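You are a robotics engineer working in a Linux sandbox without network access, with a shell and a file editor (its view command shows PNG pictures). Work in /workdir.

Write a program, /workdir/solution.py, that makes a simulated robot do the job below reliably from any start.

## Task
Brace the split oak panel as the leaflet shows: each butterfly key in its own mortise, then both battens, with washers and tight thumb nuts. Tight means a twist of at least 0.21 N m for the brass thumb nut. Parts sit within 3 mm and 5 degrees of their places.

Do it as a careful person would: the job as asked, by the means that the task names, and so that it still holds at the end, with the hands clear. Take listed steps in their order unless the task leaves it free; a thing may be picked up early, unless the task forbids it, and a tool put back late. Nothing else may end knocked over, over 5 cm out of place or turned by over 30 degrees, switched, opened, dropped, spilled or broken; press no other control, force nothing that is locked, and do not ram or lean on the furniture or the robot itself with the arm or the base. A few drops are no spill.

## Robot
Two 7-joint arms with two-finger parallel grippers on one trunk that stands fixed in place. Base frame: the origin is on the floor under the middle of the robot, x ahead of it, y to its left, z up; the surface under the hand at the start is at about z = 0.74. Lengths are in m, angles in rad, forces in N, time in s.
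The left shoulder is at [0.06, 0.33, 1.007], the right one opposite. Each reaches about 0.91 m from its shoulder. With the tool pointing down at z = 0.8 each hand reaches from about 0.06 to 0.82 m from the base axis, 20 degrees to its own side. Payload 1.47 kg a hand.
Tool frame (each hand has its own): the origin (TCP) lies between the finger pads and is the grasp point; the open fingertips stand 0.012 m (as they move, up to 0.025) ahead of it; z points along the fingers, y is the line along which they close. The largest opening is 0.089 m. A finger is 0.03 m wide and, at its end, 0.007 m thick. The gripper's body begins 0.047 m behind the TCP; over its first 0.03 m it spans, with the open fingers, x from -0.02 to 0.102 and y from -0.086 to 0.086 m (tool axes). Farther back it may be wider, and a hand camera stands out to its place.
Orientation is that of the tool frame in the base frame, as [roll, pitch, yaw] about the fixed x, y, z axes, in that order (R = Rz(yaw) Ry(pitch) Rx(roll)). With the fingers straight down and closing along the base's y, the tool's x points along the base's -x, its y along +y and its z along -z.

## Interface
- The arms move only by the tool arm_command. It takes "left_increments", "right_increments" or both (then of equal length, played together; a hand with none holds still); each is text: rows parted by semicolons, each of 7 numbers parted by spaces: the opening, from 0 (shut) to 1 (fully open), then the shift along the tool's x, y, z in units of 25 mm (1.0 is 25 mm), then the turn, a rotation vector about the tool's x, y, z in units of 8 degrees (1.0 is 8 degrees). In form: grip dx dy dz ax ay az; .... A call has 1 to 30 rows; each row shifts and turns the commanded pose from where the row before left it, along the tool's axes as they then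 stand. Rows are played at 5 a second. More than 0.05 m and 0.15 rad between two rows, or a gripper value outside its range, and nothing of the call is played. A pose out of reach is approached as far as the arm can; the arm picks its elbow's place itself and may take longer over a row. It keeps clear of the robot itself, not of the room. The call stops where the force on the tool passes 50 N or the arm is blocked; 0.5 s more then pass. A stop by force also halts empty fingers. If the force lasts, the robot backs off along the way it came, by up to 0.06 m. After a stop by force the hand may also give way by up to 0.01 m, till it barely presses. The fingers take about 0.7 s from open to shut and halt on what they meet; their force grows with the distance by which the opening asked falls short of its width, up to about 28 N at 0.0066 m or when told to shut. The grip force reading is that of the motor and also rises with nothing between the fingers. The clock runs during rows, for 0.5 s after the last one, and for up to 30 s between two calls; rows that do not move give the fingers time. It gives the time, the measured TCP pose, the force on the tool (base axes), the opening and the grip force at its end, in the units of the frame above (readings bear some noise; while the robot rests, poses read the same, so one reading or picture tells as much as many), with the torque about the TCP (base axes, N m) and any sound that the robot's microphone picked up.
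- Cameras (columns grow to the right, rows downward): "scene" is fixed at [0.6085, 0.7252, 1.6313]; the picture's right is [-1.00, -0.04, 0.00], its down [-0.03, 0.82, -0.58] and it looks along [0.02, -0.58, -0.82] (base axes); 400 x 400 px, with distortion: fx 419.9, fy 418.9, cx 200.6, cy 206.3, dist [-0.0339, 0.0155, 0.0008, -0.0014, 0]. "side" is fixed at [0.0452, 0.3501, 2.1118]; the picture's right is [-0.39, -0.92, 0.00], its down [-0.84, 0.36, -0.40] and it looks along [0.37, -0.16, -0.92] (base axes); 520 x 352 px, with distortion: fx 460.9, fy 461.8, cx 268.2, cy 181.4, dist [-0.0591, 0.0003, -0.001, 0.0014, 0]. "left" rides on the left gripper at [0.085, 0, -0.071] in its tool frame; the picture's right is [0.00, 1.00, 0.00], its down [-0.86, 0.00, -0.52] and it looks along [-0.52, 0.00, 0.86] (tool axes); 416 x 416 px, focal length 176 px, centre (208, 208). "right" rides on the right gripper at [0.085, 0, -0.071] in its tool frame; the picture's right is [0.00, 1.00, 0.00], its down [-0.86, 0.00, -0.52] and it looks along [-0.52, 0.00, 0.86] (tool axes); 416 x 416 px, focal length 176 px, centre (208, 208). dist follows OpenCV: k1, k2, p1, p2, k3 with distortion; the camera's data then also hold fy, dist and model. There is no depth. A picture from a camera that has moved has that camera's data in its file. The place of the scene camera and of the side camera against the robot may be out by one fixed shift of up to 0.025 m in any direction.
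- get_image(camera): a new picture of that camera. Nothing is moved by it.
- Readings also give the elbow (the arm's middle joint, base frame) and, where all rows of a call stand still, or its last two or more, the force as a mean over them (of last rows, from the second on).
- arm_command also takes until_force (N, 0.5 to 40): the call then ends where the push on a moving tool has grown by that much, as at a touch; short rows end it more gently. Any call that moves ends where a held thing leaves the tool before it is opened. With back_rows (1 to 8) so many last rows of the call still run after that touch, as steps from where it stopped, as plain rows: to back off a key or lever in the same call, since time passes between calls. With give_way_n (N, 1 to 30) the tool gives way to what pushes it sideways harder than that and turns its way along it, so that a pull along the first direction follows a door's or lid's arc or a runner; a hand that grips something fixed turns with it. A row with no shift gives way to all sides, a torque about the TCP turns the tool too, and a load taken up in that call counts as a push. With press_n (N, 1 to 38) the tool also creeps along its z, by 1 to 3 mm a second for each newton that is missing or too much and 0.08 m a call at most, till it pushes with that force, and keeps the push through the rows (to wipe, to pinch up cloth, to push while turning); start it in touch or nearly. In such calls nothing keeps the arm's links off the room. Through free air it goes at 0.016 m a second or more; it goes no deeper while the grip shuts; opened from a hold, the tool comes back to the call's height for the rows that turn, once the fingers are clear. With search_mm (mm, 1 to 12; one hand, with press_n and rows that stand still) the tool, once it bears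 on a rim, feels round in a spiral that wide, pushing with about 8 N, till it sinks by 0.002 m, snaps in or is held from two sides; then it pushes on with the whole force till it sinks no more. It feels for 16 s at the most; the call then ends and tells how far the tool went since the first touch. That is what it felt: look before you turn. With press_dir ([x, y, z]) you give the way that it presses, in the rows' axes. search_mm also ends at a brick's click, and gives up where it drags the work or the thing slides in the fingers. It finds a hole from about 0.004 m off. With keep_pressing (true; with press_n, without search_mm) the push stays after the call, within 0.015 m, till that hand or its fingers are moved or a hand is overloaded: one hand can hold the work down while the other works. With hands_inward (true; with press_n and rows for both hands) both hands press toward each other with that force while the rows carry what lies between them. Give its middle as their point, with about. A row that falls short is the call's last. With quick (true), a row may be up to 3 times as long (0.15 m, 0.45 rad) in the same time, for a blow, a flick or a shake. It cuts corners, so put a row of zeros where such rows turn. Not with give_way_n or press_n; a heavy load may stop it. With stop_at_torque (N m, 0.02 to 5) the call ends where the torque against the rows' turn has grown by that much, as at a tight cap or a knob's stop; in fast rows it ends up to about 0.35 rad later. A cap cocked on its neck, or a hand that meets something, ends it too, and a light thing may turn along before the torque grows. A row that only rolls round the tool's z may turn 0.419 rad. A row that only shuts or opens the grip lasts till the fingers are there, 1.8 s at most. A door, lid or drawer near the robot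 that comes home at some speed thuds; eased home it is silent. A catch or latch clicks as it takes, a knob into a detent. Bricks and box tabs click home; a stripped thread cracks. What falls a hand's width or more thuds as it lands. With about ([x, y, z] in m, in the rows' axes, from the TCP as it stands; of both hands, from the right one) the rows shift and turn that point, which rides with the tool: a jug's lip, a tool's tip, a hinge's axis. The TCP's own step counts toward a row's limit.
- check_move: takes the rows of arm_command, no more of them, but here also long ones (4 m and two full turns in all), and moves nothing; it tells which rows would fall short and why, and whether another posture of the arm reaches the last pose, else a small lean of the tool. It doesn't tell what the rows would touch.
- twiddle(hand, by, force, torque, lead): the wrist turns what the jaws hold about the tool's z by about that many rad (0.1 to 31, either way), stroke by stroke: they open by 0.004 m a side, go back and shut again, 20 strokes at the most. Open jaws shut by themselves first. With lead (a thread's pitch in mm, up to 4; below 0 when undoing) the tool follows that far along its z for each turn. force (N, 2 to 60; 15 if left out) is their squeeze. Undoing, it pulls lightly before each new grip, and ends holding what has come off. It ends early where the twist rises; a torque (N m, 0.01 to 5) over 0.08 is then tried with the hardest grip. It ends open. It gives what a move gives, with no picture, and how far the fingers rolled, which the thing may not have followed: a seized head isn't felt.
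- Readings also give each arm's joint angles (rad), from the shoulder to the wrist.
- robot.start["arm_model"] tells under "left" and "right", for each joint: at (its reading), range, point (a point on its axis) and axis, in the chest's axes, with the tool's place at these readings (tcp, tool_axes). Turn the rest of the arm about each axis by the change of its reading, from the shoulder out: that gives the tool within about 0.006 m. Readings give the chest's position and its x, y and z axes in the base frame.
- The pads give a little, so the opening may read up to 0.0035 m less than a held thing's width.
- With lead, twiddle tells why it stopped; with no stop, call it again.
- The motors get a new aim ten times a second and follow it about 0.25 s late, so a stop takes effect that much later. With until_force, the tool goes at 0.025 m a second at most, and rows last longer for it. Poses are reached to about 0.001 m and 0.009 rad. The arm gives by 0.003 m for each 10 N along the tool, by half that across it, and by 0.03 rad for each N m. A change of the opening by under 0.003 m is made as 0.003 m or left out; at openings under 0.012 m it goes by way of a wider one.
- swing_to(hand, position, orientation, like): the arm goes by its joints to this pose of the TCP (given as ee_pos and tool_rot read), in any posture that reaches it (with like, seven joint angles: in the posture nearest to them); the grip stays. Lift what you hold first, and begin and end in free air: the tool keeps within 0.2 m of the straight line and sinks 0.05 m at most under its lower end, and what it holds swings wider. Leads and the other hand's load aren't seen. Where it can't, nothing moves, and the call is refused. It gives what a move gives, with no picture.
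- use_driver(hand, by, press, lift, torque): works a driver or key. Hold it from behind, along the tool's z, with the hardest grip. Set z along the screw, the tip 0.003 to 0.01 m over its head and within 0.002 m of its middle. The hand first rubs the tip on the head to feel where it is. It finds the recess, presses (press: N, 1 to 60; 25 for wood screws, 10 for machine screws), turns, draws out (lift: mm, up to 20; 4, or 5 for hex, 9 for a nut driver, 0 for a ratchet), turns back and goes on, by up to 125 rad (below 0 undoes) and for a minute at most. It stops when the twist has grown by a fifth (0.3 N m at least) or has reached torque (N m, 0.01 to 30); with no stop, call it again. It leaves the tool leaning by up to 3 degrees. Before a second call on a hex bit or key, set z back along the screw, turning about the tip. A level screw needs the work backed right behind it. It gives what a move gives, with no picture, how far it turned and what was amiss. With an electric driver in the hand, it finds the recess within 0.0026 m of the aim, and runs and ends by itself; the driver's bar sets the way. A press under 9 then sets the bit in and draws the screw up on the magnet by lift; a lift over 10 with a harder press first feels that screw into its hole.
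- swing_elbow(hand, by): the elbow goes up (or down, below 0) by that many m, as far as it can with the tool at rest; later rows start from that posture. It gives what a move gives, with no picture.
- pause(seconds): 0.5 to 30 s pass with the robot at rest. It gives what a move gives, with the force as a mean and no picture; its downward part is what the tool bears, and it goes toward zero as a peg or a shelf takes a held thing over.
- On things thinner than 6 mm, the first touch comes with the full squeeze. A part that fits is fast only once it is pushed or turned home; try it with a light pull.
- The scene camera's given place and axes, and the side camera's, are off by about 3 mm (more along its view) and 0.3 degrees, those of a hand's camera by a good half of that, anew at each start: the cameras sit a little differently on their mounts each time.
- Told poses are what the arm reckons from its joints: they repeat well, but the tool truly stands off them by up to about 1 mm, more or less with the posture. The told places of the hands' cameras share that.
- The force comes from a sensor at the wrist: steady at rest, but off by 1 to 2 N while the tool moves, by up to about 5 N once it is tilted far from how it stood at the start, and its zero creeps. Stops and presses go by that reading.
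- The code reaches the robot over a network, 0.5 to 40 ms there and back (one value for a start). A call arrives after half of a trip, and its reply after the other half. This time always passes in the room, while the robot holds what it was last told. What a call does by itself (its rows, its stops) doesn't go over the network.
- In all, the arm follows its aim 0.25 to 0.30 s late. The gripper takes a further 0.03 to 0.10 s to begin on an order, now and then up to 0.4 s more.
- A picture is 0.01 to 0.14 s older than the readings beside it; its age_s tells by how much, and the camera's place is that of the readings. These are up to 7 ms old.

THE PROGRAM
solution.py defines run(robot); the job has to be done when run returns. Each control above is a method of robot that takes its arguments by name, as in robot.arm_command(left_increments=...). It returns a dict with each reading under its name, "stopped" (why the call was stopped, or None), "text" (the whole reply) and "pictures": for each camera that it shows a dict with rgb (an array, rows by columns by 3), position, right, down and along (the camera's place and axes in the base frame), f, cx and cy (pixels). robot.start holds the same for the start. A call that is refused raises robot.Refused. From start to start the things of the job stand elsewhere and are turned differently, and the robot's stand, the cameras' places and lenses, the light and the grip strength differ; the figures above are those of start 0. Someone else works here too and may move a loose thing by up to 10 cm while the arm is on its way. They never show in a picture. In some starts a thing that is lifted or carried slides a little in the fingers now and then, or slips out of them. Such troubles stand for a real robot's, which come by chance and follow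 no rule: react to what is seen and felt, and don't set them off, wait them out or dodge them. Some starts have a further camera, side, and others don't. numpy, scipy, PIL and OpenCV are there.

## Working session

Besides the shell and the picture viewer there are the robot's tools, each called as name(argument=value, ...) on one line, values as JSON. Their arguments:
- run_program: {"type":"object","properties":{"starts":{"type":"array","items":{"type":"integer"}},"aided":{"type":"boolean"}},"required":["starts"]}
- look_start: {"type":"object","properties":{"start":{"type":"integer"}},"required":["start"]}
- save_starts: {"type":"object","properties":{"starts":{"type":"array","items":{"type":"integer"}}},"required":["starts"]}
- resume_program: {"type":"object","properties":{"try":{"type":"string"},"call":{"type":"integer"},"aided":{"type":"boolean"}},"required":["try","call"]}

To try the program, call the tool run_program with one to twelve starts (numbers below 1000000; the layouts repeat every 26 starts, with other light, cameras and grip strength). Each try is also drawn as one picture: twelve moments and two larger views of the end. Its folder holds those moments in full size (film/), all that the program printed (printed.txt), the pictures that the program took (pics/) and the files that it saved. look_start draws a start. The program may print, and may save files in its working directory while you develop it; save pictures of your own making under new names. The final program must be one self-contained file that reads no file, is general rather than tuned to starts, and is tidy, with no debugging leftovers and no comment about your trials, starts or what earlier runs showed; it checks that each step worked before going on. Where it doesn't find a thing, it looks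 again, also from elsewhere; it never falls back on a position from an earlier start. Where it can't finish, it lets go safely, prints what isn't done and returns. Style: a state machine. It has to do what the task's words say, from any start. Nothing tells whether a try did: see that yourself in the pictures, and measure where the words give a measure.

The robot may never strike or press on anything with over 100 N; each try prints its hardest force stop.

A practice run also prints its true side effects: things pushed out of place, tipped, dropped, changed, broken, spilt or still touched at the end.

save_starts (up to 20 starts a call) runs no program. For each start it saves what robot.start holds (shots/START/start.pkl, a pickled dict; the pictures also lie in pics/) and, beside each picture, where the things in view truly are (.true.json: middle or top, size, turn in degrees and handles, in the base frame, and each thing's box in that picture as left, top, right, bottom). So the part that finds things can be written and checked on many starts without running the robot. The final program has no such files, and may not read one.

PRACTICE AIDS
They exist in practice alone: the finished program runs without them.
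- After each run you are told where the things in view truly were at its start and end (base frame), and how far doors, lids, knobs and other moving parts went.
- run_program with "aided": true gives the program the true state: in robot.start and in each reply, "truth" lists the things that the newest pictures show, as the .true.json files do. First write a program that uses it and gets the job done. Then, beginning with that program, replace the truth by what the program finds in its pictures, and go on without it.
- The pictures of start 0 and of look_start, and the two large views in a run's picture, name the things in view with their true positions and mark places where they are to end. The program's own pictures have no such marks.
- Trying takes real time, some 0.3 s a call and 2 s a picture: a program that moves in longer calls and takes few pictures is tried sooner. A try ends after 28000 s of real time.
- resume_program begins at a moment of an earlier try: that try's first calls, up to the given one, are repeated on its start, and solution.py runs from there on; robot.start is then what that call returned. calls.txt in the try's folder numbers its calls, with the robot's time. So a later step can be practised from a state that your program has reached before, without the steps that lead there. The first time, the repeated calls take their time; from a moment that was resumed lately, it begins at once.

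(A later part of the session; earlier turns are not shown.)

run_program(starts=[128,129,130,131,132,133,134,135,136,137,138,139])

```text
start 128: the program ran to its end; ended at 1104 s after 717 calls; force stops 0; side effects: none; picture: runs/028_start128/film.png
truly, at the start (base frame, m): small butterfly key middle [0.349, 0.135, 0.751], turned 58.0 degrees; large butterfly key middle [0.667, 0.453, 0.751], turned -89.0 degrees; medium butterfly key middle [0.753, 0.406, 0.751], turned 41.0 degrees; extra large butterfly key middle [0.72, -0.135, 0.751], turned -19.0 degrees; pale batten middle [0.581, 0.354, 0.749], turned -80.0 degrees; pale batten middle [0.41, -0.099, 0.749], turned -1.0 degrees; thick white washer middle [0.725, 0.166, 0.744], turned -24.0 degrees; thick white washer middle [0.72, 0.12, 0.744], turned -159.0 degrees; thick white washer middle [0.803, -0.159, 0.744], turned -124.0 degrees; thick white washer middle [0.493, -0.104, 0.744], turned 100.0 degrees; brass thumb nut middle [0.426, 0.363, 0.748], turned -44.0 degrees; brass thumb nut middle [0.562, 0.456, 0.748], turned -29.0 degrees; brass thumb nut middle [0.359, -0.132, 0.748], turned -47.0 degrees; brass thumb nut middle [0.482, -0.151, 0.748], turned 17.0 degrees; gilt capital middle [0.444, -0.288, 0.748], turned -90.0 degrees; gilt capital middle [0.384, -0.288, 0.748], turned -90.0 degrees
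truly, at the end (base frame, m): small butterfly key middle [0.565, 0.264, 0.772], turned -90.0 degrees; large butterfly key middle [0.565, 0.153, 0.772], turned 90.0 degrees; medium butterfly key middle [0.565, 0.095, 0.772], turned -90.0 degrees; extra large butterfly key middle [0.565, -0.013, 0.772], turned 90.0 degrees; pale batten middle [0.565, 0.21, 0.779], turned -90.0 degrees; pale batten middle [0.565, 0.04, 0.779], turned 90.0 degrees; thick white washer middle [0.497, 0.21, 0.792], turned 51.0 degrees; thick white washer middle [0.633, 0.04, 0.792], turned -114.0 degrees; thick white washer middle [0.633, 0.21, 0.792], turned 10.0 degrees; thick white washer middle [0.496, 0.041, 0.792], turned 117.0 degrees; brass thumb nut middle [0.496, 0.04, 0.804], turned -79.0 degrees; brass thumb nut middle [0.496, 0.21, 0.804], turned -50.0 degrees; brass thumb nut middle [0.632, 0.21, 0.804], turned -33.0 degrees; brass thumb nut middle [0.632, 0.04, 0.804], turned -33.0 degrees; gilt gable middle [0.349, -0.55, 0.767], turned -90.0 degrees; red column middle [0.414, -0.41, 0.79], turned -90.0 degrees
392 pick: the fingers closed to 0 mm, which is not the washer

start 129: the program ran to its end; ended at 1072 s after 690 calls; force stops 0; side effects: none; picture: runs/028_start129/film.png
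truly, at the start (base frame, m): small butterfly key middle [0.723, -0.025, 0.751], turned 140.0 degrees; large butterfly key middle [0.35, 0.302, 0.751], turned -66.0 degrees; medium butterfly key middle [0.477, 0.317, 0.751], turned -179.0 degrees; extra large butterfly key middle [0.449, -0.294, 0.751], turned -61.0 degrees; pale batten middle [0.64, 0.249, 0.749], turned 86.0 degrees; pale batten middle [0.435, -0.207, 0.749], turned -93.0 degrees; thick white washer middle [0.733, 0.093, 0.744], turned 28.0 degrees; thick white washer middle [0.805, 0.323, 0.744], turned -24.0 degrees; thick white washer middle [0.652, -0.205, 0.744], turned 39.0 degrees; thick white washer middle [0.69, -0.269, 0.744], turned -83.0 degrees; brass thumb nut middle [0.662, 0.366, 0.748], turned 80.0 degrees; brass thumb nut middle [0.72, 0.156, 0.748], turned -6.0 degrees; brass thumb nut middle [0.749, -0.265, 0.748], turned -40.0 degrees; brass thumb nut middle [0.373, -0.295, 0.748], turned 61.0 degrees; split oak panel middle [0.564, 0.025, 0.776], turned -90.0 degrees; gilt capital middle [0.384, -0.388, 0.748], turned -90.0 degrees
truly, at the end (base frame, m): small butterfly key middle [0.564, 0.163, 0.772], turned 90.0 degrees; large butterfly key middle [0.564, 0.053, 0.772], turned -90.0 degrees; medium butterfly key middle [0.564, -0.005, 0.772], turned 90.0 degrees; extra large butterfly key middle [0.565, -0.112, 0.772], turned 90.0 degrees; pale batten middle [0.564, 0.11, 0.779], turned 90.0 degrees; pale batten middle [0.565, -0.059, 0.779], turned -90.0 degrees; thick white washer middle [0.633, 0.11, 0.792], turned 163.0 degrees; thick white washer middle [0.633, -0.059, 0.792], turned -173.0 degrees; thick white washer middle [0.496, 0.111, 0.792], turned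 69.0 degrees; thick white washer middle [0.497, -0.059, 0.792], turned -52.0 degrees; brass thumb nut middle [0.496, 0.11, 0.804], turned 1.0 degrees; brass thumb nut middle [0.632, 0.111, 0.804], turned 75.0 degrees; brass thumb nut middle [0.496, -0.06, 0.804], turned 31.0 degrees; brass thumb nut middle [0.632, -0.059, 0.804], turned -11.0 degrees; red column middle [0.414, -0.51, 0.79], turned -90.0 degrees; blue column middle [0.469, -0.51, 0.79], turned -90.0 degrees
285 pick: the batten does not lie as it did

start 130: the program ran to its end; ended at 1304 s after 801 calls; force stops 0; side effects: none; picture: runs/028_start130/film.png
truly, at the start (base frame, m): small butterfly key middle [0.676, -0.12, 0.751], turned 33.0 degrees; large butterfly key middle [0.588, 0.475, 0.751], turned 107.0 degrees; medium butterfly key middle [0.717, 0.44, 0.751], turned -26.0 degrees; extra large butterfly key middle [0.366, -0.072, 0.751], turned -153.0 degrees; pale batten middle [0.453, 0.373, 0.749], turned 107.0 degrees; pale batten middle [0.439, 0.124, 0.749], turned -165.0 degrees; thick white washer middle [0.809, 0.463, 0.744], turned -173.0 degrees; thick white washer middle [0.764, 0.165, 0.744], turned -23.0 degrees; thick white washer middle [0.615, -0.175, 0.744], turned 152.0 degrees; thick white washer middle [0.446, -0.086, 0.744], turned -118.0 degrees; brass thumb nut middle [0.661, 0.475, 0.748], turned -14.0 degrees; brass thumb nut middle [0.63, 0.406, 0.748], turned -35.0 degrees; brass thumb nut middle [0.548, -0.091, 0.748], turned -169.0 degrees; brass thumb nut middle [0.748, -0.2, 0.748], turned -20.0 degrees; gilt capital middle [0.434, -0.288, 0.748], turned -90.0 degrees; gilt capital middle [0.494, -0.288, 0.748], turned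 -90.0 degrees
truly, at the end (base frame, m): small butterfly key middle [0.614, 0.262, 0.772], turned -90.0 degrees; large butterfly key middle [0.614, 0.153, 0.772], turned 90.0 degrees; medium butterfly key middle [0.614, 0.095, 0.772], turned -90.0 degrees; extra large butterfly key middle [0.614, -0.013, 0.772], turned -91.0 degrees; pale batten middle [0.615, 0.04, 0.779], turned 90.0 degrees; pale batten middle [0.615, 0.21, 0.779], turned -90.0 degrees; thick white washer middle [0.682, 0.039, 0.792], turned 75.0 degrees; thick white washer middle [0.682, 0.209, 0.792], turned 93.0 degrees; thick white washer middle [0.546, 0.04, 0.792], turned 152.0 degrees; thick white washer middle [0.546, 0.209, 0.792], turned -89.0 degrees; brass thumb nut middle [0.682, 0.21, 0.804], turned -76.0 degrees; brass thumb nut middle [0.546, 0.209, 0.804], turned -55.0 degrees; brass thumb nut middle [0.546, 0.039, 0.804], turned -159.0 degrees; brass thumb nut middle [0.682, 0.04, 0.804], turned -139.0 degrees; gilt gable middle [0.399, -0.55, 0.767], turned -90.0 degrees; red column middle [0.464, -0.41, 0.79], turned -90.0 degrees
1027 set_down: the thumb nut slipped from the right hand

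start 131: the program ran to its end; ended at 4827 s after 2744 calls; force stops 0; side effects: sc head3 was pushed out of place; picture: runs/028_start131/film.png
truly, at the start (base frame, m): small butterfly key middle [0.384, -0.067, 0.751], turned 62.0 degrees; large butterfly key middle [0.427, 0.324, 0.751], turned -101.0 degrees; medium butterfly key middle [0.597, 0.37, 0.751], turned -133.0 degrees; extra large butterfly key middle [0.719, -0.054, 0.751], turned 84.0 degrees; pale batten middle [0.589, 0.298, 0.749], turned -81.0 degrees; pale batten middle [0.581, -0.167, 0.749], turned 107.0 degrees; thick white washer middle [0.72, 0.071, 0.744], turned -73.0 degrees; thick white washer middle [0.705, 0.391, 0.744], turned 178.0 degrees; thick white washer middle [0.71, 0.028, 0.744], turned -4.0 degrees; thick white washer middle [0.704, -0.241, 0.744], turned 100.0 degrees; brass thumb nut middle [0.419, 0.43, 0.748], turned -98.0 degrees; brass thumb nut middle [0.726, 0.318, 0.748], turned 92.0 degrees; brass thumb nut middle [0.777, -0.193, 0.748], turned 111.0 degrees; brass thumb nut middle [0.399, -0.201, 0.748], turned 109.0 degrees; gilt capital middle [0.384, -0.338, 0.748], turned -90.0 degrees; gilt capital middle [0.444, -0.338, 0.748], turned -90.0 degrees
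truly, at the end (base frame, m): small butterfly key middle [0.564, 0.213, 0.772], turned 90.0 degrees; large butterfly key middle [0.564, 0.104, 0.772], turned 90.0 degrees; medium butterfly key middle [0.564, 0.045, 0.772], turned 90.0 degrees; extra large butterfly key middle [0.564, -0.062, 0.772], turned 90.0 degrees; pale batten middle [0.564, 0.16, 0.779], turned -90.0 degrees; pale batten middle [0.564, -0.01, 0.779], turned 89.0 degrees; thick white washer middle [0.633, 0.16, 0.792], turned -15.0 degrees; thick white washer middle [0.632, -0.011, 0.792], turned 150.0 degrees; thick white washer middle [0.496, -0.011, 0.792], turned 92.0 degrees; thick white washer middle [0.497, 0.161, 0.792], turned 63.0 degrees; brass thumb nut middle [0.419, 0.43, 0.748], turned -98.0 degrees; brass thumb nut middle [0.726, 0.318, 0.748], turned 92.0 degrees; brass thumb nut middle [0.777, -0.193, 0.748], turned 111.0 degrees; brass thumb nut middle [0.399, -0.201, 0.748], turned 109.0 degrees; red column middle [0.414, -0.46, 0.79], turned -90.0 degrees; blue column middle [0.469, -0.46, 0.79], turned -90.0 degrees
he left hand
746 thread: the thumb nut on the near stud of the first batten does not take its thread
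918 thread: the thumb nut on the near stud of the first batten does not take its thread
1089 thread: the thumb nut on the near stud of the first batten does not take its thread
1255 thread: the thumb nut on the near stud of the first batten does not take its thread
1425 thread: the thumb nut on the near stud of the first batten does not take its thread
1599 thread: the thumb nut on the near stud of the first batten does not take its thread
1769 thread: the thumb nut on the near stud of the first batten does not take its thread
1939 thread: the thumb nut on the near stud of the first batten does not take its thread
2111 thread: the thumb nut on the near stud of the first batten does not take its thread
2273 thread: the thumb nut on the near stud of the first batten does not take its thread
2445 thread: the thumb nut on the near stud of the first batten does not take its thread
2616 thread: the thumb nut on the near stud of the first batten does not take its thread
2783 thread: the thumb nut on the near stud of the first batten does not take its thread
2951 thread: the thumb nut on the near stud of the first batten does not take its thread
3123 thread: the thumb nut on the near stud of the first batten does not take its thread
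3295 thread: the thumb nut on the near stud of the first batten does not take its thread
3466 thread: the thumb nut on the near stud of the first batten does not take its thread
3642 thread: the thumb nut on the near stud of the first batten does not take its thread
3813 thread: the thumb nut on the near stud of the first batten does not take its thread
3984 thread: the thumb nut on the near stud of the first batten does not take its thread
4155 thread: the thumb nut on the near stud of the first batten does not take its thread
4326 thread: the thumb nut on the near stud of the first batten does not take its thread
4488 thread: the thumb nut on the near stud of the first batten does not take its thread
4649 thread: the thumb nut on the near stud of the first batten does not take its thread
4817 thread: the thumb nut on the near stud of the first batten does not take its thread
4817 not done: the thumb nut on the far stud of the first batten
4817 not done: the thumb nut on the near stud of the first batten
4817 not done: the thumb nut on the far stud of the second batten
4817 not done: the thumb nut on the near stud of the second batten

start 132: the program ran to its end; ended at 1210 s after 741 calls; force stops 0; side effects: none; picture: runs/028_start132/film.png
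truly, at the start (base frame, m): small butterfly key middle [0.644, -0.117, 0.751], turned -114.0 degrees; large butterfly key middle [0.603, 0.437, 0.751], turned 97.0 degrees; medium butterfly key middle [0.375, 0.35, 0.751], turned 51.0 degrees; extra large butterfly key middle [0.513, -0.173, 0.751], turned -109.0 degrees; pale batten middle [0.566, 0.37, 0.749], turned -87.0 degrees; pale batten middle [0.714, 0.149, 0.749], turned 15.0 degrees; thick white washer middle [0.404, 0.081, 0.744], turned 173.0 degrees; thick white washer middle [0.424, 0.463, 0.744], turned -80.0 degrees; thick white washer middle [0.741, -0.181, 0.744], turned -46.0 degrees; thick white washer middle [0.702, -0.1, 0.744], turned -36.0 degrees; brass thumb nut middle [0.701, 0.334, 0.748], turned -85.0 degrees; brass thumb nut middle [0.789, 0.373, 0.748], turned 8.0 degrees; brass thumb nut middle [0.716, -0.022, 0.748], turned 28.0 degrees; brass thumb nut middle [0.502, -0.11, 0.748], turned -70.0 degrees; split oak panel middle [0.564, 0.125, 0.776], turned -90.0 degrees; gilt capital middle [0.444, -0.288, 0.748], turned -90.0 degrees
truly, at the end (base frame, m): small butterfly key middle [0.564, 0.262, 0.772], turned 90.0 degrees; large butterfly key middle [0.564, 0.153, 0.772], turned -90.0 degrees; medium butterfly key middle [0.564, 0.094, 0.772], turned -90.0 degrees; extra large butterfly key middle [0.564, -0.013, 0.772], turned -90.0 degrees; pale batten middle [0.564, 0.21, 0.779], turned -90.0 degrees; pale batten middle [0.565, 0.039, 0.779], turned 90.0 degrees; thick white washer middle [0.496, 0.04, 0.792], turned 173.0 degrees; thick white washer middle [0.496, 0.21, 0.792], turned -111.0 degrees; thick white washer middle [0.632, 0.04, 0.792], turned -31.0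 degrees; thick white washer middle [0.632, 0.21, 0.792], turned 87.0 degrees; brass thumb nut middle [0.496, 0.04, 0.804], turned 166.0 degrees; brass thumb nut middle [0.632, 0.04, 0.804], turned 151.0 degrees; brass thumb nut middle [0.632, 0.21, 0.804], turned 69.0 degrees; brass thumb nut middle [0.496, 0.21, 0.804], turned -44.0 degrees; gilt gable middle [0.349, -0.55, 0.767], turned -90.0 degrees; red column middle [0.414, -0.41, 0.79], turned -90.0 degrees
665 pick: the thumb nut does not lie as it did

start 133: the program ran to its end; ended at 1169 s after 705 calls; force stops 0; side effects: none; picture: runs/028_start133/film.png
truly, at the start (base frame, m): small butterfly key middle [0.692, -0.066, 0.751], turned 58.0 degrees; large butterfly key middle [0.414, 0.369, 0.751], turned -19.0 degrees; medium butterfly key middle [0.6, 0.493, 0.751], turned 137.0 degrees; extra large butterfly key middle [0.501, -0.146, 0.751], turned 80.0 degrees; pale batten middle [0.397, 0.206, 0.749], turned 178.0 degrees; pale batten middle [0.538, -0.066, 0.749], turned -78.0 degrees; thick white washer middle [0.811, 0.494, 0.744], turned -134.0 degrees; thick white washer middle [0.474, 0.441, 0.744], turned -28.0 degrees; thick white washer middle [0.602, -0.136, 0.744], turned -33.0 degrees; thick white washer middle [0.699, -0.005, 0.744], turned 72.0 degrees; brass thumb nut middle [0.527, 0.417, 0.748], turned 75.0 degrees; brass thumb nut middle [0.726, 0.318, 0.748], turned -11.0 degrees; brass thumb nut middle [0.724, 0.121, 0.748], turned 24.0 degrees; brass thumb nut middle [0.809, -0.113, 0.748], turned 25.0 degrees; split oak panel middle [0.564, 0.175, 0.776], turned -90.0 degrees; gilt capital middle [0.384, -0.238, 0.748], turned -90.0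 degrees
truly, at the end (base frame, m): small butterfly key middle [0.565, 0.313, 0.772], turned -90.0 degrees; large butterfly key middle [0.565, 0.203, 0.772], turned -89.0 degrees; medium butterfly key middle [0.565, 0.146, 0.772], turned 90.0 degrees; extra large butterfly key middle [0.565, 0.038, 0.772], turned 90.0 degrees; pale batten middle [0.565, 0.091, 0.779], turned 90.0 degrees; pale batten middle [0.565, 0.261, 0.779], turned -90.0 degrees; thick white washer middle [0.633, 0.261, 0.792], turned -165.0 degrees; thick white washer middle [0.497, 0.09, 0.792], turned -74.0 degrees; thick white washer middle [0.633, 0.091, 0.792], turned -17.0 degrees; thick white washer middle [0.497, 0.261, 0.792], turned 66.0 degrees; brass thumb nut middle [0.632, 0.261, 0.804], turned 55.0 degrees; brass thumb nut middle [0.633, 0.091, 0.804], turned 58.0 degrees; brass thumb nut middle [0.497, 0.09, 0.804], turned 55.0 degrees; brass thumb nut middle [0.496, 0.26, 0.804], turned -55.0 degrees; gilt gable middle [0.349, -0.5, 0.767], turned -90.0 degrees; gilt cornice middle [0.419, -0.56, 0.748], turned -90.0 degrees

start 134: the program ran to its end; ended at 1130 s after 733 calls; force stops 0; side effects: none; picture: runs/028_start134/film.png
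truly, at the start (base frame, m): small butterfly key middle [0.439, -0.216, 0.751], turned 113.0 degrees; large butterfly key middle [0.372, 0.076, 0.751], turned -24.0 degrees; medium butterfly key middle [0.61, 0.321, 0.751], turned 170.0 degrees; extra large butterfly key middle [0.79, -0.265, 0.751], turned -61.0 degrees; pale batten middle [0.537, 0.259, 0.749], turned -91.0 degrees; pale batten middle [0.603, -0.278, 0.749], turned -46.0 degrees; thick white washer middle [0.44, 0.306, 0.744], turned -25.0 degrees; thick white washer middle [0.716, 0.237, 0.744], turned -48.0 degrees; thick white washer middle [0.709, -0.017, 0.744], turned -49.0 degrees; thick white washer middle [0.732, -0.149, 0.744], turned 20.0 degrees; brass thumb nut middle [0.867, 0.281, 0.748], turned 121.0 degrees; brass thumb nut middle [0.72, 0.151, 0.748], turned 58.0 degrees; brass thumb nut middle [0.715, 0.065, 0.748], turned 12.0 degrees; brass thumb nut middle [0.71, -0.282, 0.748], turned 93.0 degrees; gilt capital middle [0.444, -0.388, 0.748], turned -90.0 degrees; gilt capital middle [0.504, -0.388, 0.748], turned -90.0 degrees
truly, at the end (base frame, m): small butterfly key middle [0.564, 0.163, 0.772], turned 90.0 degrees; large butterfly key middle [0.564, 0.053, 0.772], turned -90.0 degrees; medium butterfly key middle [0.564, -0.005, 0.772], turned 90.0 degrees; extra large butterfly key middle [0.565, -0.112, 0.772], turned -90.0 degrees; pale batten middle [0.565, 0.111, 0.779], turned -90.0 degrees; pale batten middle [0.565, -0.059, 0.779], turned -90.0 degrees; thick white washer middle [0.497, -0.06, 0.792], turned -66.0 degrees; thick white washer middle [0.496, 0.11, 0.792], turned -123.0 degrees; thick white washer middle [0.632, 0.111, 0.792], turned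 -150.0 degrees; thick white washer middle [0.633, -0.059, 0.792], turned -40.0 degrees; brass thumb nut middle [0.632, 0.111, 0.804], turned 70.0 degrees; brass thumb nut middle [0.496, -0.06, 0.804], turned 79.0 degrees; brass thumb nut middle [0.496, 0.11, 0.804], turned 78.0 degrees; brass thumb nut middle [0.632, -0.059, 0.804], turned 152.0 degrees; red column middle [0.414, -0.51, 0.79], turned -90.0 degrees; blue column middle [0.469, -0.51, 0.79], turned -90.0 degrees
441 fit: the washer slipped from the right hand

start 135: the program ran to its end; ended at 1178 s after 740 calls; force stops 0; side effects: none; picture: runs/028_start135/film.png
truly, at the start (base frame, m): small butterfly key middle [0.332, -0.202, 0.751], turned -93.0 degrees; large butterfly key middle [0.703, 0.289, 0.751], turned 77.0 degrees; medium butterfly key middle [0.698, 0.235, 0.751], turned 82.0 degrees; extra large butterfly key middle [0.496, -0.307, 0.751], turned -25.0 degrees; pale batten middle [0.329, 0.136, 0.749], turned -105.0 degrees; pale batten middle [0.499, -0.224, 0.749], turned -88.0 degrees; thick white washer middle [0.796, 0.306, 0.744], turned 102.0 degrees; thick white washer middle [0.634, 0.37, 0.744], turned -1.0 degrees; thick white washer middle [0.707, 0.008, 0.744], turned 133.0 degrees; thick white washer middle [0.719, -0.1, 0.744], turned 178.0 degrees; brass thumb nut middle [0.719, 0.118, 0.748], turned -92.0 degrees; brass thumb nut middle [0.587, 0.332, 0.748], turned -119.0 degrees; brass thumb nut middle [0.776, -0.273, 0.748], turned 108.0 degrees; brass thumb nut middle [0.711, -0.221, 0.748], turned 37.0 degrees; gilt capital middle [0.564, -0.388, 0.748], turned -90.0 degrees; gilt capital middle [0.504, -0.388, 0.748],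 turned -90.0 degrees
truly, at the end (base frame, m): small butterfly key middle [0.565, 0.163, 0.772], turned -90.0 degrees; large butterfly key middle [0.564, 0.052, 0.772], turned -90.0 degrees; medium butterfly key middle [0.564, -0.006, 0.772], turned 90.0 degrees; extra large butterfly key middle [0.563, -0.113, 0.772], turned 89.0 degrees; pale batten middle [0.565, -0.06, 0.779], turned 89.0 degrees; pale batten middle [0.564, 0.11, 0.779], turned -90.0 degrees; thick white washer middle [0.632, 0.11, 0.792], turned 85.0 degrees; thick white washer middle [0.496, -0.061, 0.792], turned -47.0 degrees; thick white washer middle [0.496, 0.11, 0.792], turned 128.0 degrees; brass thumb nut middle [0.496, 0.11, 0.804], turned -54.0 degrees; brass thumb nut middle [0.632, 0.109, 0.804], turned -118.0 degrees; brass thumb nut middle [0.632, -0.061, 0.804], turned 103.0 degrees; brass thumb nut middle [0.496, -0.06, 0.804], turned 123.0 degrees; red column middle [0.414, -0.51, 0.79], turned -90.0 degrees; blue column middle [0.469, -0.51, 0.79], turned -90.0 degrees; red column middle [0.524, -0.51, 0.79], turned -90.0 degrees
102 fit: the extra large key slipped from the right hand
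254 pick: the batten slipped from the left hand
445 fit: the washer on the far stud of the first batten stops 2 mm short
455 fit: the washer on the far stud of the first batten stops 2 mm short
523 fit: the washer slipped from the left hand

start 136: the program ran to its end; ended at 1083 s after 701 calls; force stops 0; side effects: none; picture: runs/028_start136/film.png
truly, at the start (base frame, m): small butterfly key middle [0.38, 0.225, 0.751], turned 41.0 degrees; large butterfly key middle [0.581, 0.539, 0.751], turned 65.0 degrees; medium butterfly key middle [0.793, 0.483, 0.751], turned 136.0 degrees; extra large butterfly key middle [0.559, -0.065, 0.751], turned -174.0 degrees; pale batten middle [0.425, 0.49, 0.749], turned 81.0 degrees; pale batten middle [0.574, 0.02, 0.749], turned -92.0 degrees; thick white washer middle [0.734, 0.17, 0.744], turned 135.0 degrees; thick white washer middle [0.604, 0.451, 0.744], turned -72.0 degrees; thick white washer middle [0.507, -0.075, 0.744], turned -49.0 degrees; thick white washer middle [0.731, -0.03, 0.744], turned 35.0 degrees; brass thumb nut middle [0.72, 0.241, 0.748], turned -132.0 degrees; brass thumb nut middle [0.701, 0.501, 0.748], turned 118.0 degrees; brass thumb nut middle [0.401, -0.011, 0.748], turned 70.0 degrees; brass thumb nut middle [0.632, -0.105, 0.748], turned -125.0 degrees; gilt capital middle [0.444, -0.188, 0.748], turned -90.0 degrees; split oak panel middle [0.564, 0.225, 0.776], turned -90.0 degrees
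truly, at the end (base frame, m): small butterfly key middle [0.564, 0.363, 0.772], turned 90.0 degrees; large butterfly key middle [0.564, 0.253, 0.772], turned -90.0 degrees; medium butterfly key middle [0.564, 0.195, 0.772], turned -90.0 degrees; extra large butterfly key middle [0.564, 0.088, 0.772], turned -90.0 degrees; pale batten middle [0.565, 0.31, 0.779], turned 90.0 degrees; pale batten middle [0.564, 0.14, 0.779], turned -90.0 degrees; thick white washer middle [0.497, 0.311, 0.792], turned -135.0 degrees; thick white washer middle [0.632, 0.31, 0.792], turned -72.0 degrees; thick white washer middle [0.496, 0.141, 0.792], turned -33.0 degrees; thick white washer middle [0.633, 0.141, 0.792], turned -11.0 degrees; brass thumb nut middle [0.632, 0.141, 0.804], turned -50.0 degrees; brass thumb nut middle [0.632, 0.311, 0.804], turned 99.0 degrees; brass thumb nut middle [0.496, 0.31, 0.804], turned 101.0 degrees; brass thumb nut middle [0.496, 0.14, 0.804], turned -160.0 degrees; gilt gable middle [0.349, -0.45, 0.767], turned -90.0 degrees; gilt cornice middle [0.419, -0.51, 0.748], turned -90.0 degrees
176 fit: the small key stops 2 mm short
178 recover: the small key slipped from the left hand
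436 fit: the washer slipped from the right hand

start 137: the program ran to its end; ended at 1246 s after 773 calls; force stops 0; side effects: none; picture: runs/028_start137/film.png
truly, at the start (base frame, m): small butterfly key middle [0.395, -0.142, 0.751], turned 3.0 degrees; large butterfly key middle [0.71, 0.258, 0.751], turned 96.0 degrees; medium butterfly key middle [0.443, 0.299, 0.751], turned 118.0 degrees; extra large butterfly key middle [0.39, -0.014, 0.751], turned -165.0 degrees; pale batten middle [0.32, 0.249, 0.749], turned 156.0 degrees; pale batten middle [0.453, -0.304, 0.749], turned 71.0 degrees; thick white washer middle [0.567, 0.255, 0.744], turned 135.0 degrees; thick white washer middle [0.662, 0.31, 0.744], turned 6.0 degrees; thick white washer middle [0.711, 0.025, 0.744], turned -5.0 degrees; thick white washer middle [0.581, -0.229, 0.744], turned -168.0 degrees; brass thumb nut middle [0.566, 0.327, 0.748], turned -42.0 degrees; brass thumb nut middle [0.734, 0.074, 0.748], turned 52.0 degrees; brass thumb nut middle [0.721, -0.028, 0.748], turned -44.0 degrees; brass thumb nut middle [0.717, -0.194, 0.748], turned -83.0 degrees; gilt capital middle [0.444, -0.388, 0.748], turned -90.0 degrees; gilt capital middle [0.384, -0.388, 0.748], turned -90.0 degrees
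truly, at the end (base frame, m): small butterfly key middle [0.565, 0.164, 0.772], turned -90.0 degrees; large butterfly key middle [0.565, 0.053, 0.772], turned 90.0 degrees; medium butterfly key middle [0.564, -0.005, 0.772], turned 90.0 degrees; extra large butterfly key middle [0.565, -0.112, 0.772], turned -90.0 degrees; pale batten middle [0.566, -0.06, 0.779], turned 90.0 degrees; pale batten middle [0.566, 0.111, 0.779], turned 90.0 degrees; thick white washer middle [0.634, 0.11, 0.792], turned 91.0 degrees; thick white washer middle [0.497, -0.059, 0.792], turned -36.0 degrees; thick white washer middle [0.633, -0.06, 0.792], turned 53.0 degrees; thick white washer middle [0.498, 0.111, 0.792], turned -139.0 degrees; brass thumb nut middle [0.497, 0.111, 0.804], turned -47.0 degrees; brass thumb nut middle [0.497, -0.059, 0.804], turned 110.0 degrees; brass thumb nut middle [0.633, 0.111, 0.804], turned 134.0 degrees; brass thumb nut middle [0.633, -0.059, 0.804], turned -7.0 degrees; red column middle [0.414, -0.51, 0.79], turned -90.0 degrees; blue column middle [0.469, -0.51, 0.79], turned -90.0 degrees
98 fit: the extra large key slipped from the right hand
447 pick: the fingers closed to 0 mm, which is not the washer
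863 fit: the thumb nut slipped from the right hand

start 138: the program ran to its end; ended at 1316 s after 803 calls; force stops 0; side effects: none; picture: runs/028_start138/film.png
truly, at the start (base frame, m): small butterfly key middle [0.828, -0.168, 0.751], turned 79.0 degrees; large butterfly key middle [0.664, 0.422, 0.751], turned -142.0 degrees; medium butterfly key middle [0.817, 0.461, 0.751], turned 94.0 degrees; extra large butterfly key middle [0.661, -0.213, 0.751], turned -1.0 degrees; pale batten middle [0.481, 0.349, 0.749], turned -77.0 degrees; pale batten middle [0.434, -0.127, 0.749], turned -95.0 degrees; thick white washer middle [0.713, 0.185, 0.744], turned -99.0 degrees; thick white washer middle [0.46, 0.446, 0.744], turned 176.0 degrees; thick white washer middle [0.729, 0.14, 0.744], turned 4.0 degrees; thick white washer middle [0.73, 0.237, 0.744], turned -177.0 degrees; brass thumb nut middle [0.325, 0.27, 0.748], turned -130.0 degrees; brass thumb nut middle [0.747, 0.457, 0.748], turned 69.0 degrees; brass thumb nut middle [0.622, -0.117, 0.748], turned 175.0 degrees; brass thumb nut middle [0.707, -0.058, 0.748], turned 110.0 degrees; gilt capital middle [0.444, -0.288, 0.748], turned -90.0 degrees; gilt capital middle [0.384, -0.288, 0.748], turned -90.0 degrees
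truly, at the end (base frame, m): small butterfly key middle [0.564, 0.264, 0.772], turned 90.0 degrees; large butterfly key middle [0.564, 0.154, 0.772], turned 90.0 degrees; medium butterfly key middle [0.564, 0.096, 0.772], turned -90.0 degrees; extra large butterfly key middle [0.564, -0.012, 0.772], turned 90.0 degrees; pale batten middle [0.564, 0.04, 0.779], turned -90.0 degrees; pale batten middle [0.564, 0.211, 0.779], turned -90.0 degrees; thick white washer middle [0.632, 0.041, 0.792], turned -42.0 degrees; thick white washer middle [0.496, 0.211, 0.792], turned 147.0 degrees; thick white washer middle [0.497, 0.041, 0.792], turned 46.0 degrees; thick white washer middle [0.632, 0.211, 0.792], turned -119.0 degrees; brass thumb nut middle [0.496, 0.211, 0.804], turned 59.0 degrees; brass thumb nut middle [0.496, 0.041, 0.804], turned -23.0 degrees; brass thumb nut middle [0.632, 0.041, 0.804], turned -170.0 degrees; brass thumb nut middle [0.632, 0.211, 0.804], turned 106.0 degrees; gilt gable middle [0.349, -0.55, 0.767], turned -90.0 degrees; red column middle [0.414, -0.41, 0.79], turned -90.0 degrees
202 fit: the medium key slipped from the left hand
657 fit: the thumb nut slipped from the left hand
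1076 fit: the thumb nut slipped from the left hand

start 139: the program ran to its end; ended at 844 s after 478 calls; force stops 4, the hardest at 154 N; side effects: none; picture: runs/028_start139/film.png
truly, at the start (base frame, m): small butterfly key middle [0.402, 0.132, 0.751], turned 142.0 degrees; large butterfly key middle [0.551, 0.465, 0.751], turned -95.0 degrees; medium butterfly key middle [0.881, 0.413, 0.751], turned 32.0 degrees; extra large butterfly key middle [0.359, -0.122, 0.751], turned 16.0 degrees; pale batten middle [0.341, 0.313, 0.749], turned -67.0 degrees; pale batten middle [0.588, -0.086, 0.749], turned -86.0 degrees; thick white washer middle [0.704, 0.171, 0.744], turned 158.0 degrees; thick white washer middle [0.718, 0.377, 0.744], turned -109.0 degrees; thick white washer middle [0.578, -0.163, 0.744], turned -117.0 degrees; thick white washer middle [0.706, 0.109, 0.744], turned -91.0 degrees; brass thumb nut middle [0.609, 0.354, 0.748], turned 60.0 degrees; brass thumb nut middle [0.479, 0.477, 0.748], turned -83.0 degrees; brass thumb nut middle [0.718, 0.233, 0.748], turned 25.0 degrees; brass thumb nut middle [0.39, -0.001, 0.748], turned -94.0 degrees; gilt capital middle [0.444, -0.288, 0.748], turned -90.0 degrees; gilt capital middle [0.384, -0.288, 0.748], turned -90.0 degrees
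truly, at the end (base frame, m): small butterfly key middle [0.564, 0.263, 0.772], turned 90.0 degrees; large butterfly key middle [0.564, 0.153, 0.772], turned 90.0 degrees; medium butterfly key middle [0.933, 0.423, 0.751], turned 25.0 degrees; extra large butterfly key middle [0.564, -0.012, 0.772], turned 90.0 degrees; pale batten middle [0.341, 0.313, 0.749], turned -67.0 degrees; pale batten middle [0.588, -0.086, 0.749], turned -86.0 degrees; thick white washer middle [0.704, 0.171, 0.744], turned 158.0 degrees; thick white washer middle [0.718, 0.377, 0.744], turned -109.0 degrees; thick white washer middle [0.578, -0.163, 0.744], turned -117.0 degrees; thick white washer middle [0.706, 0.109, 0.744], turned -91.0 degrees; brass thumb nut middle [0.609, 0.354, 0.748], turned 60.0 degrees; brass thumb nut middle [0.479, 0.477, 0.748], turned -83.0 degrees; brass thumb nut middle [0.718, 0.233, 0.748], turned 25.0 degrees; brass thumb nut middle [0.39, -0.001, 0.748], turned -94.0 degrees; gilt gable middle [0.349, -0.55, 0.767], turned -90.0 degrees; red column middle [0.414, -0.41, 0.79], turned -90.0 degrees
8 inspect: the left hand did not get where it was sent (stopped in row 6 (left hand): the force on the tool passed its limit at 50 N
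382 drag: there is no way to get at the medium key
405 inspect: the left hand did not get where it was sent (stopped in row 15 (left hand): the arm was blocked (hand on something outsid
409 recover: the left hand did not get where it was sent (out of reach)
439 drag: there is no way to get at the medium key
456 inspect: the left hand did not get where it was sent (stopped in row 2 (left hand): the arm was blocked (hand on something outside
479 inspect: the left hand did not get where it was sent (stopped in row 9 (left hand): the force on the tool passed its limit at 56 N
502 drag: there is no way to get at the medium key
527 inspect: the left hand did not get where it was sent (stopped in row 15 (left hand): the arm was blocked (hand on something outsid
554 drag: there is no way to get at the medium key
570 inspect: the left hand did not get where it was sent (stopped in row 2 (left hand): the arm was blocked (hand on something outside
583 inspect: the left hand did not get where it was sent (stopped in row 2 (left hand): the arm was blocked (hand on something outside
609 drag: there is no way to get at the medium key
635 inspect: the left hand did not get where it was sent (stopped in row 2 (left hand): the force on the tool passed its limit at 154 
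685 drag: there is no way to get at the medium key
705 inspect: the left hand did not get where it was sent (stopped in row 9 (left hand): the force on the tool passed its limit at 89 N
718 inspect: the left hand did not get where it was sent (stopped in row 2 (left hand): the arm was blocked (hand on something outside
744 drag: there is no way to get at the medium key
802 drag: there is no way to get at the medium key
833 inspect: the left hand did not get where it was sent (out of reach)
833 not done: the medium key
833 not done: the first batten
833 not done: the second batten
833 not done: the washer on the far stud of the first batten
833 not done: the washer on the near stud of the first batten
833 not done: the washer on the far stud of the second batten
833 not done: the washer on the near stud of the second batten
833 not done: the thumb nut on the far stud of the first batten
833 not done: the thumb nut on the near stud of the first batten
833 not done: the thumb nut on the far stud of the second batten
833 not done: the thumb nut on the near stud of the second batten
```

```bash
cd /workdir; grep " loose " runs/028_start131/log.txt | cut -c1-1100; dev/lg 028_start131 480 790 190 | grep -E "PRINT|grip |found|leads|sight|shows|landing|measure_hold" | cut -c1-190
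```

```text
  75.3 #44   loose [('washer', 0.719, 0.071, 0.91), ('washer', 0.709, 0.027, 0.91), ('washer', 0.703, -0.241, 0.9), ('washer', 0.705, 0.391, 0.9), ('thumb n', 0.775, -0.193, 0.91), ('batten', 0.578, -0.168, 0.87), ('thumb n', 0.725, 0.319, 0.86), ('thumb n', 0.399, -0.201, 0.88), ('batten', 0.587, 0.297, 0.88), ('small k', 0.383, -0.067, 0.82), ('medium ', 0.595, 0.371, 0.77), ('extra l', 0.717, -0.053, 0.82), ('large k', 0.425, 0.325, 0.71)] strangers [('washer', 0.419, 0.431, 0.64), ('thumb n', 0.383, -0.337, 0.6), ('washer', 0.563, -0.341, 0.62), ('thumb n', 0.503, -0.337, 0.85), ('thumb n', 0.443, -0.337, 0.83)]
 480.2 #327   shows 0.49 washer [709.4  27.4 744. ] truth []
 485.0 #331   grip washer [709.4  27.4 744. ] tilt 0 yaw 0 sc 0.91 l w24 t0.14 r-0.00 skew0.00 u0 d2.2 o18 c0.49 washer on the near stud of the first batten
 488.5 #333   fit measure_hold [0.1 0.9 0.1 2.8 0.1 0. ] match 0.70 seen 0.23
 488.5 #333   fit measure_hold [0.1 2.7 0.2 0.4 0.1 0. ] match 0.65 seen 0.23
 488.5 #333   fit measure_hold [ 0.1  0.9  0.1  4.3  0.1 -0. ] match 0.32 seen 0.26
 500.1 #344   shows 0.83 washer [495.5  -9.5 792.5] truth []
 530.1 #365   leads [[747.0, 467.0], [564.0, -340.0], [423.0, 431.0]]
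 530.1 #365   leads [[747.0, 467.0], [564.0, -340.0], [423.0, 431.0]]
 556.1 #379   found thumb nut [745.5 503.3 749.5] tilt 79 yaw -177 sc 0.18 truth []
 556.1 #379   found thumb nut [747.1 464.5 754. ] tilt 90 yaw 179 sc 0.18 truth []
 556.1 #379   leads [[564.0, -340.0], [423.0, 431.0]]
 583.8 #391   found thumb nut [ 563.6 -337.3  748. ] tilt 0 yaw -112 sc 0.45 truth []
 599.8 #396   grip thumb nut [ 563.6 -337.3  748. ] tilt 0 yaw -112 sc 0.45 r w28 t0.00 r-0.00 skew0.00 u-0 d6.5 o18 c0.50 thumb nut on the near stud of the first batten
 604.3 #398   fit measure_hold [ 0.1 -0.2 -0.2 14.6  5.   0. ] match 0.59 seen 0.16
 604.3 #398   fit measure_hold [ 0.4 -1.   0.4  2.2  2.8 -0. ] match 0.17 seen 0.17
 604.3 #398   fit measure_hold [-0.1  0.1 -0.1 -2.3 -0.8 -0. ] match 0.33 seen 0.18
 745.8 #481 PRINT thread: the thumb nut on the near stud of the first batten does not take its thread
 755.4 #487   leads [[494.0, -13.0], [584.0, 89.0], [551.0, 197.0]]
 755.4 #487   leads [[494.0, -13.0], [584.0, 89.0], [551.0, 197.0]]
 773.2 #497   found thumb nut [495.1  -9.4 803.6] tilt 0 yaw 0 sc 0.30 truth []
```

```bash
cd /workdir && grep " loose " runs/028_start139/log.txt | cut -c1-300; dev/lg 028_start139 170 480 330 | grep -E "PRINT|grip |found|leads|sight|shows|landing|MISS|DRAG|INSPECT|until_force|press_n| w 0" | cut -c1-330 | head -70
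```

```text
  72.9 #43   loose [('washer', 0.704, 0.172, 0.94), ('washer', 0.706, 0.11, 0.94), ('washer', 0.718, 0.378, 0.93), ('washer', 0.578, -0.162, 0.9), ('thumb n', 0.608, 0.354, 0.9), ('thumb n', 0.39, -0.0, 0.89), ('thumb n', 0.718, 0.234, 0.9), ('thumb n', 0.48, 0.478, 0.89), ('batten', 0.339, 0.312, 0
 172.6 #114     l arm_com {'until_force': 4.0} pos [564.1 152.8 793.3] w 64.0 F [0.2 0.1 0.5] Tz 0.000 yaw 1.568 j7 -1.06 STOP stopped in row 5 (left hand): the force on the tool changed by as much 
 174.0 #115     l arm_com {'press_n': 10.0} pos [564.6 152.6 792.9] w 64.0 F [-4.8  2.1 10.3] Tz -0.120 yaw 1.566 j7 -1.06  
 180.5 #121   shows 0.57 large key [563.9 153.3 771.9] truth []
 185.0 #123   sight medium key ('0.49', array([0.5, 0.5]))
 188.7 #125   shows 0.02 medium key [880.5 414.  751. ] truth []
 188.7 #125   grip medium key [880.5 414.  751. ] tilt 0 yaw 122 sc 0.81 l w53 t0.70 r0.00 skew0.25 u-7 d9.6 o22 c2.74 STAGE
 188.7 #125 PRINT pick: the medium key does not lie as it did
 195.2 #131   leads [[907.0, 665.0], [844.0, 665.0], [934.0, 422.0]]
 195.2 #131   leads [[907.0, 665.0], [844.0, 665.0], [934.0, 422.0]]
 195.2 #131 INSPECT left 
 208.6 #138   MISS left at [834.2 627.1 788.1] goal [846.5 641.3 822.7] miss 0.039 0.14 span 0.619 turn 0.75 [-0.3, 1.18, -0.1, 1.03, 0.25, 0.22, 0.7] | stops so far: 1 stopped in row 15 (left hand): the arm was blocked (hand on something outside); the commanded pose is now the measured one
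 208.6 #138 PRINT inspect: the left hand did not get where it was sent (stopped in row 15 (left hand): the arm was blocked (hand on something outside); the commanded pose is now the measured one)
 210.5 #140   leads [[844.0, 665.0], [934.0, 422.0]]
 210.5 #140 INSPECT left 
 231.7 #153   found medium key [797.8 685.4 752. ] tilt 90 yaw -89 sc 0.13 truth []
 231.7 #153   found medium key [871.6 669.5 766.5] tilt 90 yaw 49 sc 0.11 truth []
 231.7 #153   leads [[934.0, 422.0]]
 231.7 #153 INSPECT left 
 256.2 #164   found medium key [933.  423.9 751. ] tilt 0 yaw -65 sc 0.61 truth []
 256.2 #164 DRAG left 
 256.2 #164 PRINT drag: there is no way to get at the medium key
 265.2 #169   leads [[914.0, 675.0], [824.0, 675.0], [932.0, 426.0]]
 265.2 #169   leads [[914.0, 675.0], [824.0, 675.0], [932.0, 426.0]]
 265.2 #169 INSPECT left 
 274.1 #173   MISS left at [863.1 630.5 828.9] goal [854.2 650.7 822.7] miss 0.023 0.07 span 0.630 turn 2.20 [-0.19, 1.25, -0.28, 0.89, 0.56, 0.19, 1.86] | stops so far: 2 stopped in row 2 (left hand): the arm was blocked (hand on something outside); the commanded pose is now the measured one
 274.1 #173 PRINT inspect: the left hand did not get where it was sent (stopped in row 2 (left hand): the arm was blocked (hand on something outside); the commanded pose is now the measured one)
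 276.0 #175   leads [[824.0, 675.0], [932.0, 426.0]]
 276.0 #175 INSPECT left 
 299.4 #188   found medium key [798.4 685.5 752. ] tilt 90 yaw -90 sc 0.17 truth []
 299.4 #188   found medium key [815.3 668.1 752. ] tilt 90 yaw -2 sc 0.14 truth []
 299.4 #188   leads [[932.0, 426.0]]
 299.4 #188 INSPECT left 
 323.6 #199   found medium key [932.8 423.9 751. ] tilt 0 yaw 115 sc 0.64 truth []
 323.6 #199 DRAG left 
 323.6 #199 PRINT drag: there is no way to get at the medium key
 335.3 #207   leads [[917.0, 675.0], [860.0, 675.0], [935.0, 420.0]]
 335.3 #207   leads [[917.0, 675.0], [860.0, 675.0], [935.0, 420.0]]
 335.3 #207 INSPECT left 
 344.1 #211   MISS left at [866.4 629.6 830.2] goal [856.9 650.7 822.7] miss 0.024 0.06 span 0.632 turn 2.20 [-0.22, 1.26, -0.25, 0.85, 0.43, 0.23, 1.96] | stops so far: 3 stopped in row 2 (left hand): the arm was blocked (hand on something outside); the commanded pose is now the measured one
 344.1 #211 PRINT inspect: the left hand did not get where it was sent (stopped in row 2 (left hand): the arm was blocked (hand on something outside); the commanded pose is now the measured one)
 345.9 #213   leads [[860.0, 675.0], [935.0, 420.0]]
 345.9 #213 INSPECT left 
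 357.7 #219   MISS left at [810.1 659.8 835.4] goal [813.1 654.7 834.3] miss 0.006 1.15 span 0.618 turn 0.75 [-0.3, 1.08, -0.19, 1.04, 0.3, 0.43, 1.74] | stops so far: 4, the hardest at 50 N stopped in row 6 (left hand): the force on the tool passed its limit at 50 N (the readings are from after the stop); the commanded pose is 
 357.7 #219 PRINT inspect: the left hand did not get where it was sent (stopped in row 6 (left hand): the force on the tool passed its limit at 50 N (the readings are from after the stop); the commanded pose is now the measured one)
 359.5 #221   leads [[935.0, 420.0]]
 359.5 #221 INSPECT left 
 382.1 #232   found medium key [932.4 423.5 751. ] tilt 0 yaw -65 sc 0.63 truth []
 382.1 #232 DRAG left 
 382.1 #232 PRINT drag: there is no way to get at the medium key
 390.2 #236   leads [[883.0, 674.0], [934.0, 422.0], [796.0, 548.0]]
 390.2 #236   leads [[883.0, 674.0], [934.0, 422.0], [796.0, 548.0]]
 390.2 #236 INSPECT left 
 405.4 #243   MISS left at [793.6 671.5 784.1] goal [823.9 649.5 822.7] miss 0.054 0.08 span 0.602 turn -0.75 [-0.5, 1.1, 0.05, 1.26, -0.33, -0.01, -0.44] | stops so far: 5, the hardest at 50 N stopped in row 15 (left hand): the arm was blocked (hand on something outside); the commanded pose is now the measured one
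 405.4 #243 PRINT inspect: the left hand did not get where it was sent (stopped in row 15 (left hand): the arm was blocked (hand on something outside); the commanded pose is now the measured one)
 409.1 #247   MISS left at [794.  658.8 823.2] goal [792.5 656.2 814.9] miss 0.009 0.01 span 0.578 turn -0.69 [-0.48, 1.0, 0.04, 1.33, -0.33, 0.02, -0.43] | stops so far: 5, the hardest at 50 N
 409.1 #247 PRINT recover: the left hand did not get where it was sent (out of reach)
 411.9 #250   leads [[934.0, 422.0], [796.0, 548.0]]
 411.9 #250 INSPECT left 
 439.0 #263   found medium key [932.8 423.2 751. ] tilt 0 yaw 115 sc 0.61 truth []
 439.0 #263 DRAG left 
 439.0 #263 PRINT drag: there is no way to get at the medium key
 447.2 #267   leads [[911.0, 674.0], [860.0, 674.0], [935.0, 419.0]]
 447.2 #267   leads [[911.0, 674.0], [860.0, 674.0], [935.0, 419.0]]
 447.2 #267 INSPECT left 
 456.0 #271   MISS left at [857.9 633.2 826. ] goal [851.  649.9 822.7] miss 0.018 0.05 span 0.627 turn 2.20 [-0.16, 1.25, -0.36, 0.91, 0.65, 0.22, 1.84] | stops so far: 6, the hardest at 50 N stopped in row 2 (left hand): the arm was blocked (hand on something outside); the commanded pose is now the measured one
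 456.0 #271 PRINT inspect: the left hand did not get where it was sent (stopped in row 2 (left hand): the arm was blocked (hand on something outside); the commanded pose is now the measured one)
 457.9 #273   leads [[860.0, 674.0], [935.0, 419.0]]
 457.9 #273 INSPECT left 
 478.9 #284   MISS left at [811.5 657.2 840.5] goal [813.2 654.1 834.3] miss 0.007 0.69 span 0.618 turn -2.20 [-0.61, 1.08, 0.32, 1.05, -0.48, 0.43, -1.27] | stops so far: 7, the hardest at 56 N stopped in row 9 (left hand): the force on the tool passed its limit at 56 N (the readings are from after the stop); the commanded pose
 478.9 #284 PRINT inspect: the left hand did not get where it was sent (stopped in row 9 (left hand): the force on the tool passed its limit at 56 N (the readings are from after the stop); the commanded pose is now the measured one)
```

```bash
cd /workdir; ls; wc -l src/*.py; ls dev; ls runs 2>/dev/null | tail -20
```

```text
bak
dev
pics
runs
shots
solution.py
src
start0
v
   200 src/a_head.py
   212 src/b_view.py
   108 src/c_panel.py
   151 src/d_parts.py
   239 src/e_hands.py
   358 src/f_plan.py
   191 src/f_search.py
   577 src/g_job.py
  2036 total
_resume.py
ba.py
base.py
build.sh
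drops.py
e1.py
e2.py
e3.py
e4.py
e5.py
e6.py
lg
log.py
offline.py
resume.py
sol.py
t_bend.py
t_chamfer.py
t_col.py
t_credit.py
t_cross.py
t_cross2.py
t_cross3.py
t_detect.py
t_drag.py
t_hold.py
t_hold2.py
t_hold3.py
t_hover.py
t_hunt.py
t_insp.py
t_joints.py
t_panel.py
t_plan.py
t_regress.py
t_route.py
t_show.py
t_slide.py
t_slide2.py
t_stuck.py
t_ud.py
t_verify.py
t_wide.py
t_x.py
t_z.py
util.py
x_dragtest.py
x_drop.py
x_inject.py
x_locate.py
x_nut.py
x_rows.py
x_stalled.py
x_stop.py
x_unflip.py
027_start120
027_start121
027_start122
027_start123
027_start124
027_start125
027_start126
027_start127
028_start128
028_start129
028_start130
028_start131
028_start132
028_start133
028_start134
028_start135
028_start136
028_start137
028_start138
028_start139
```

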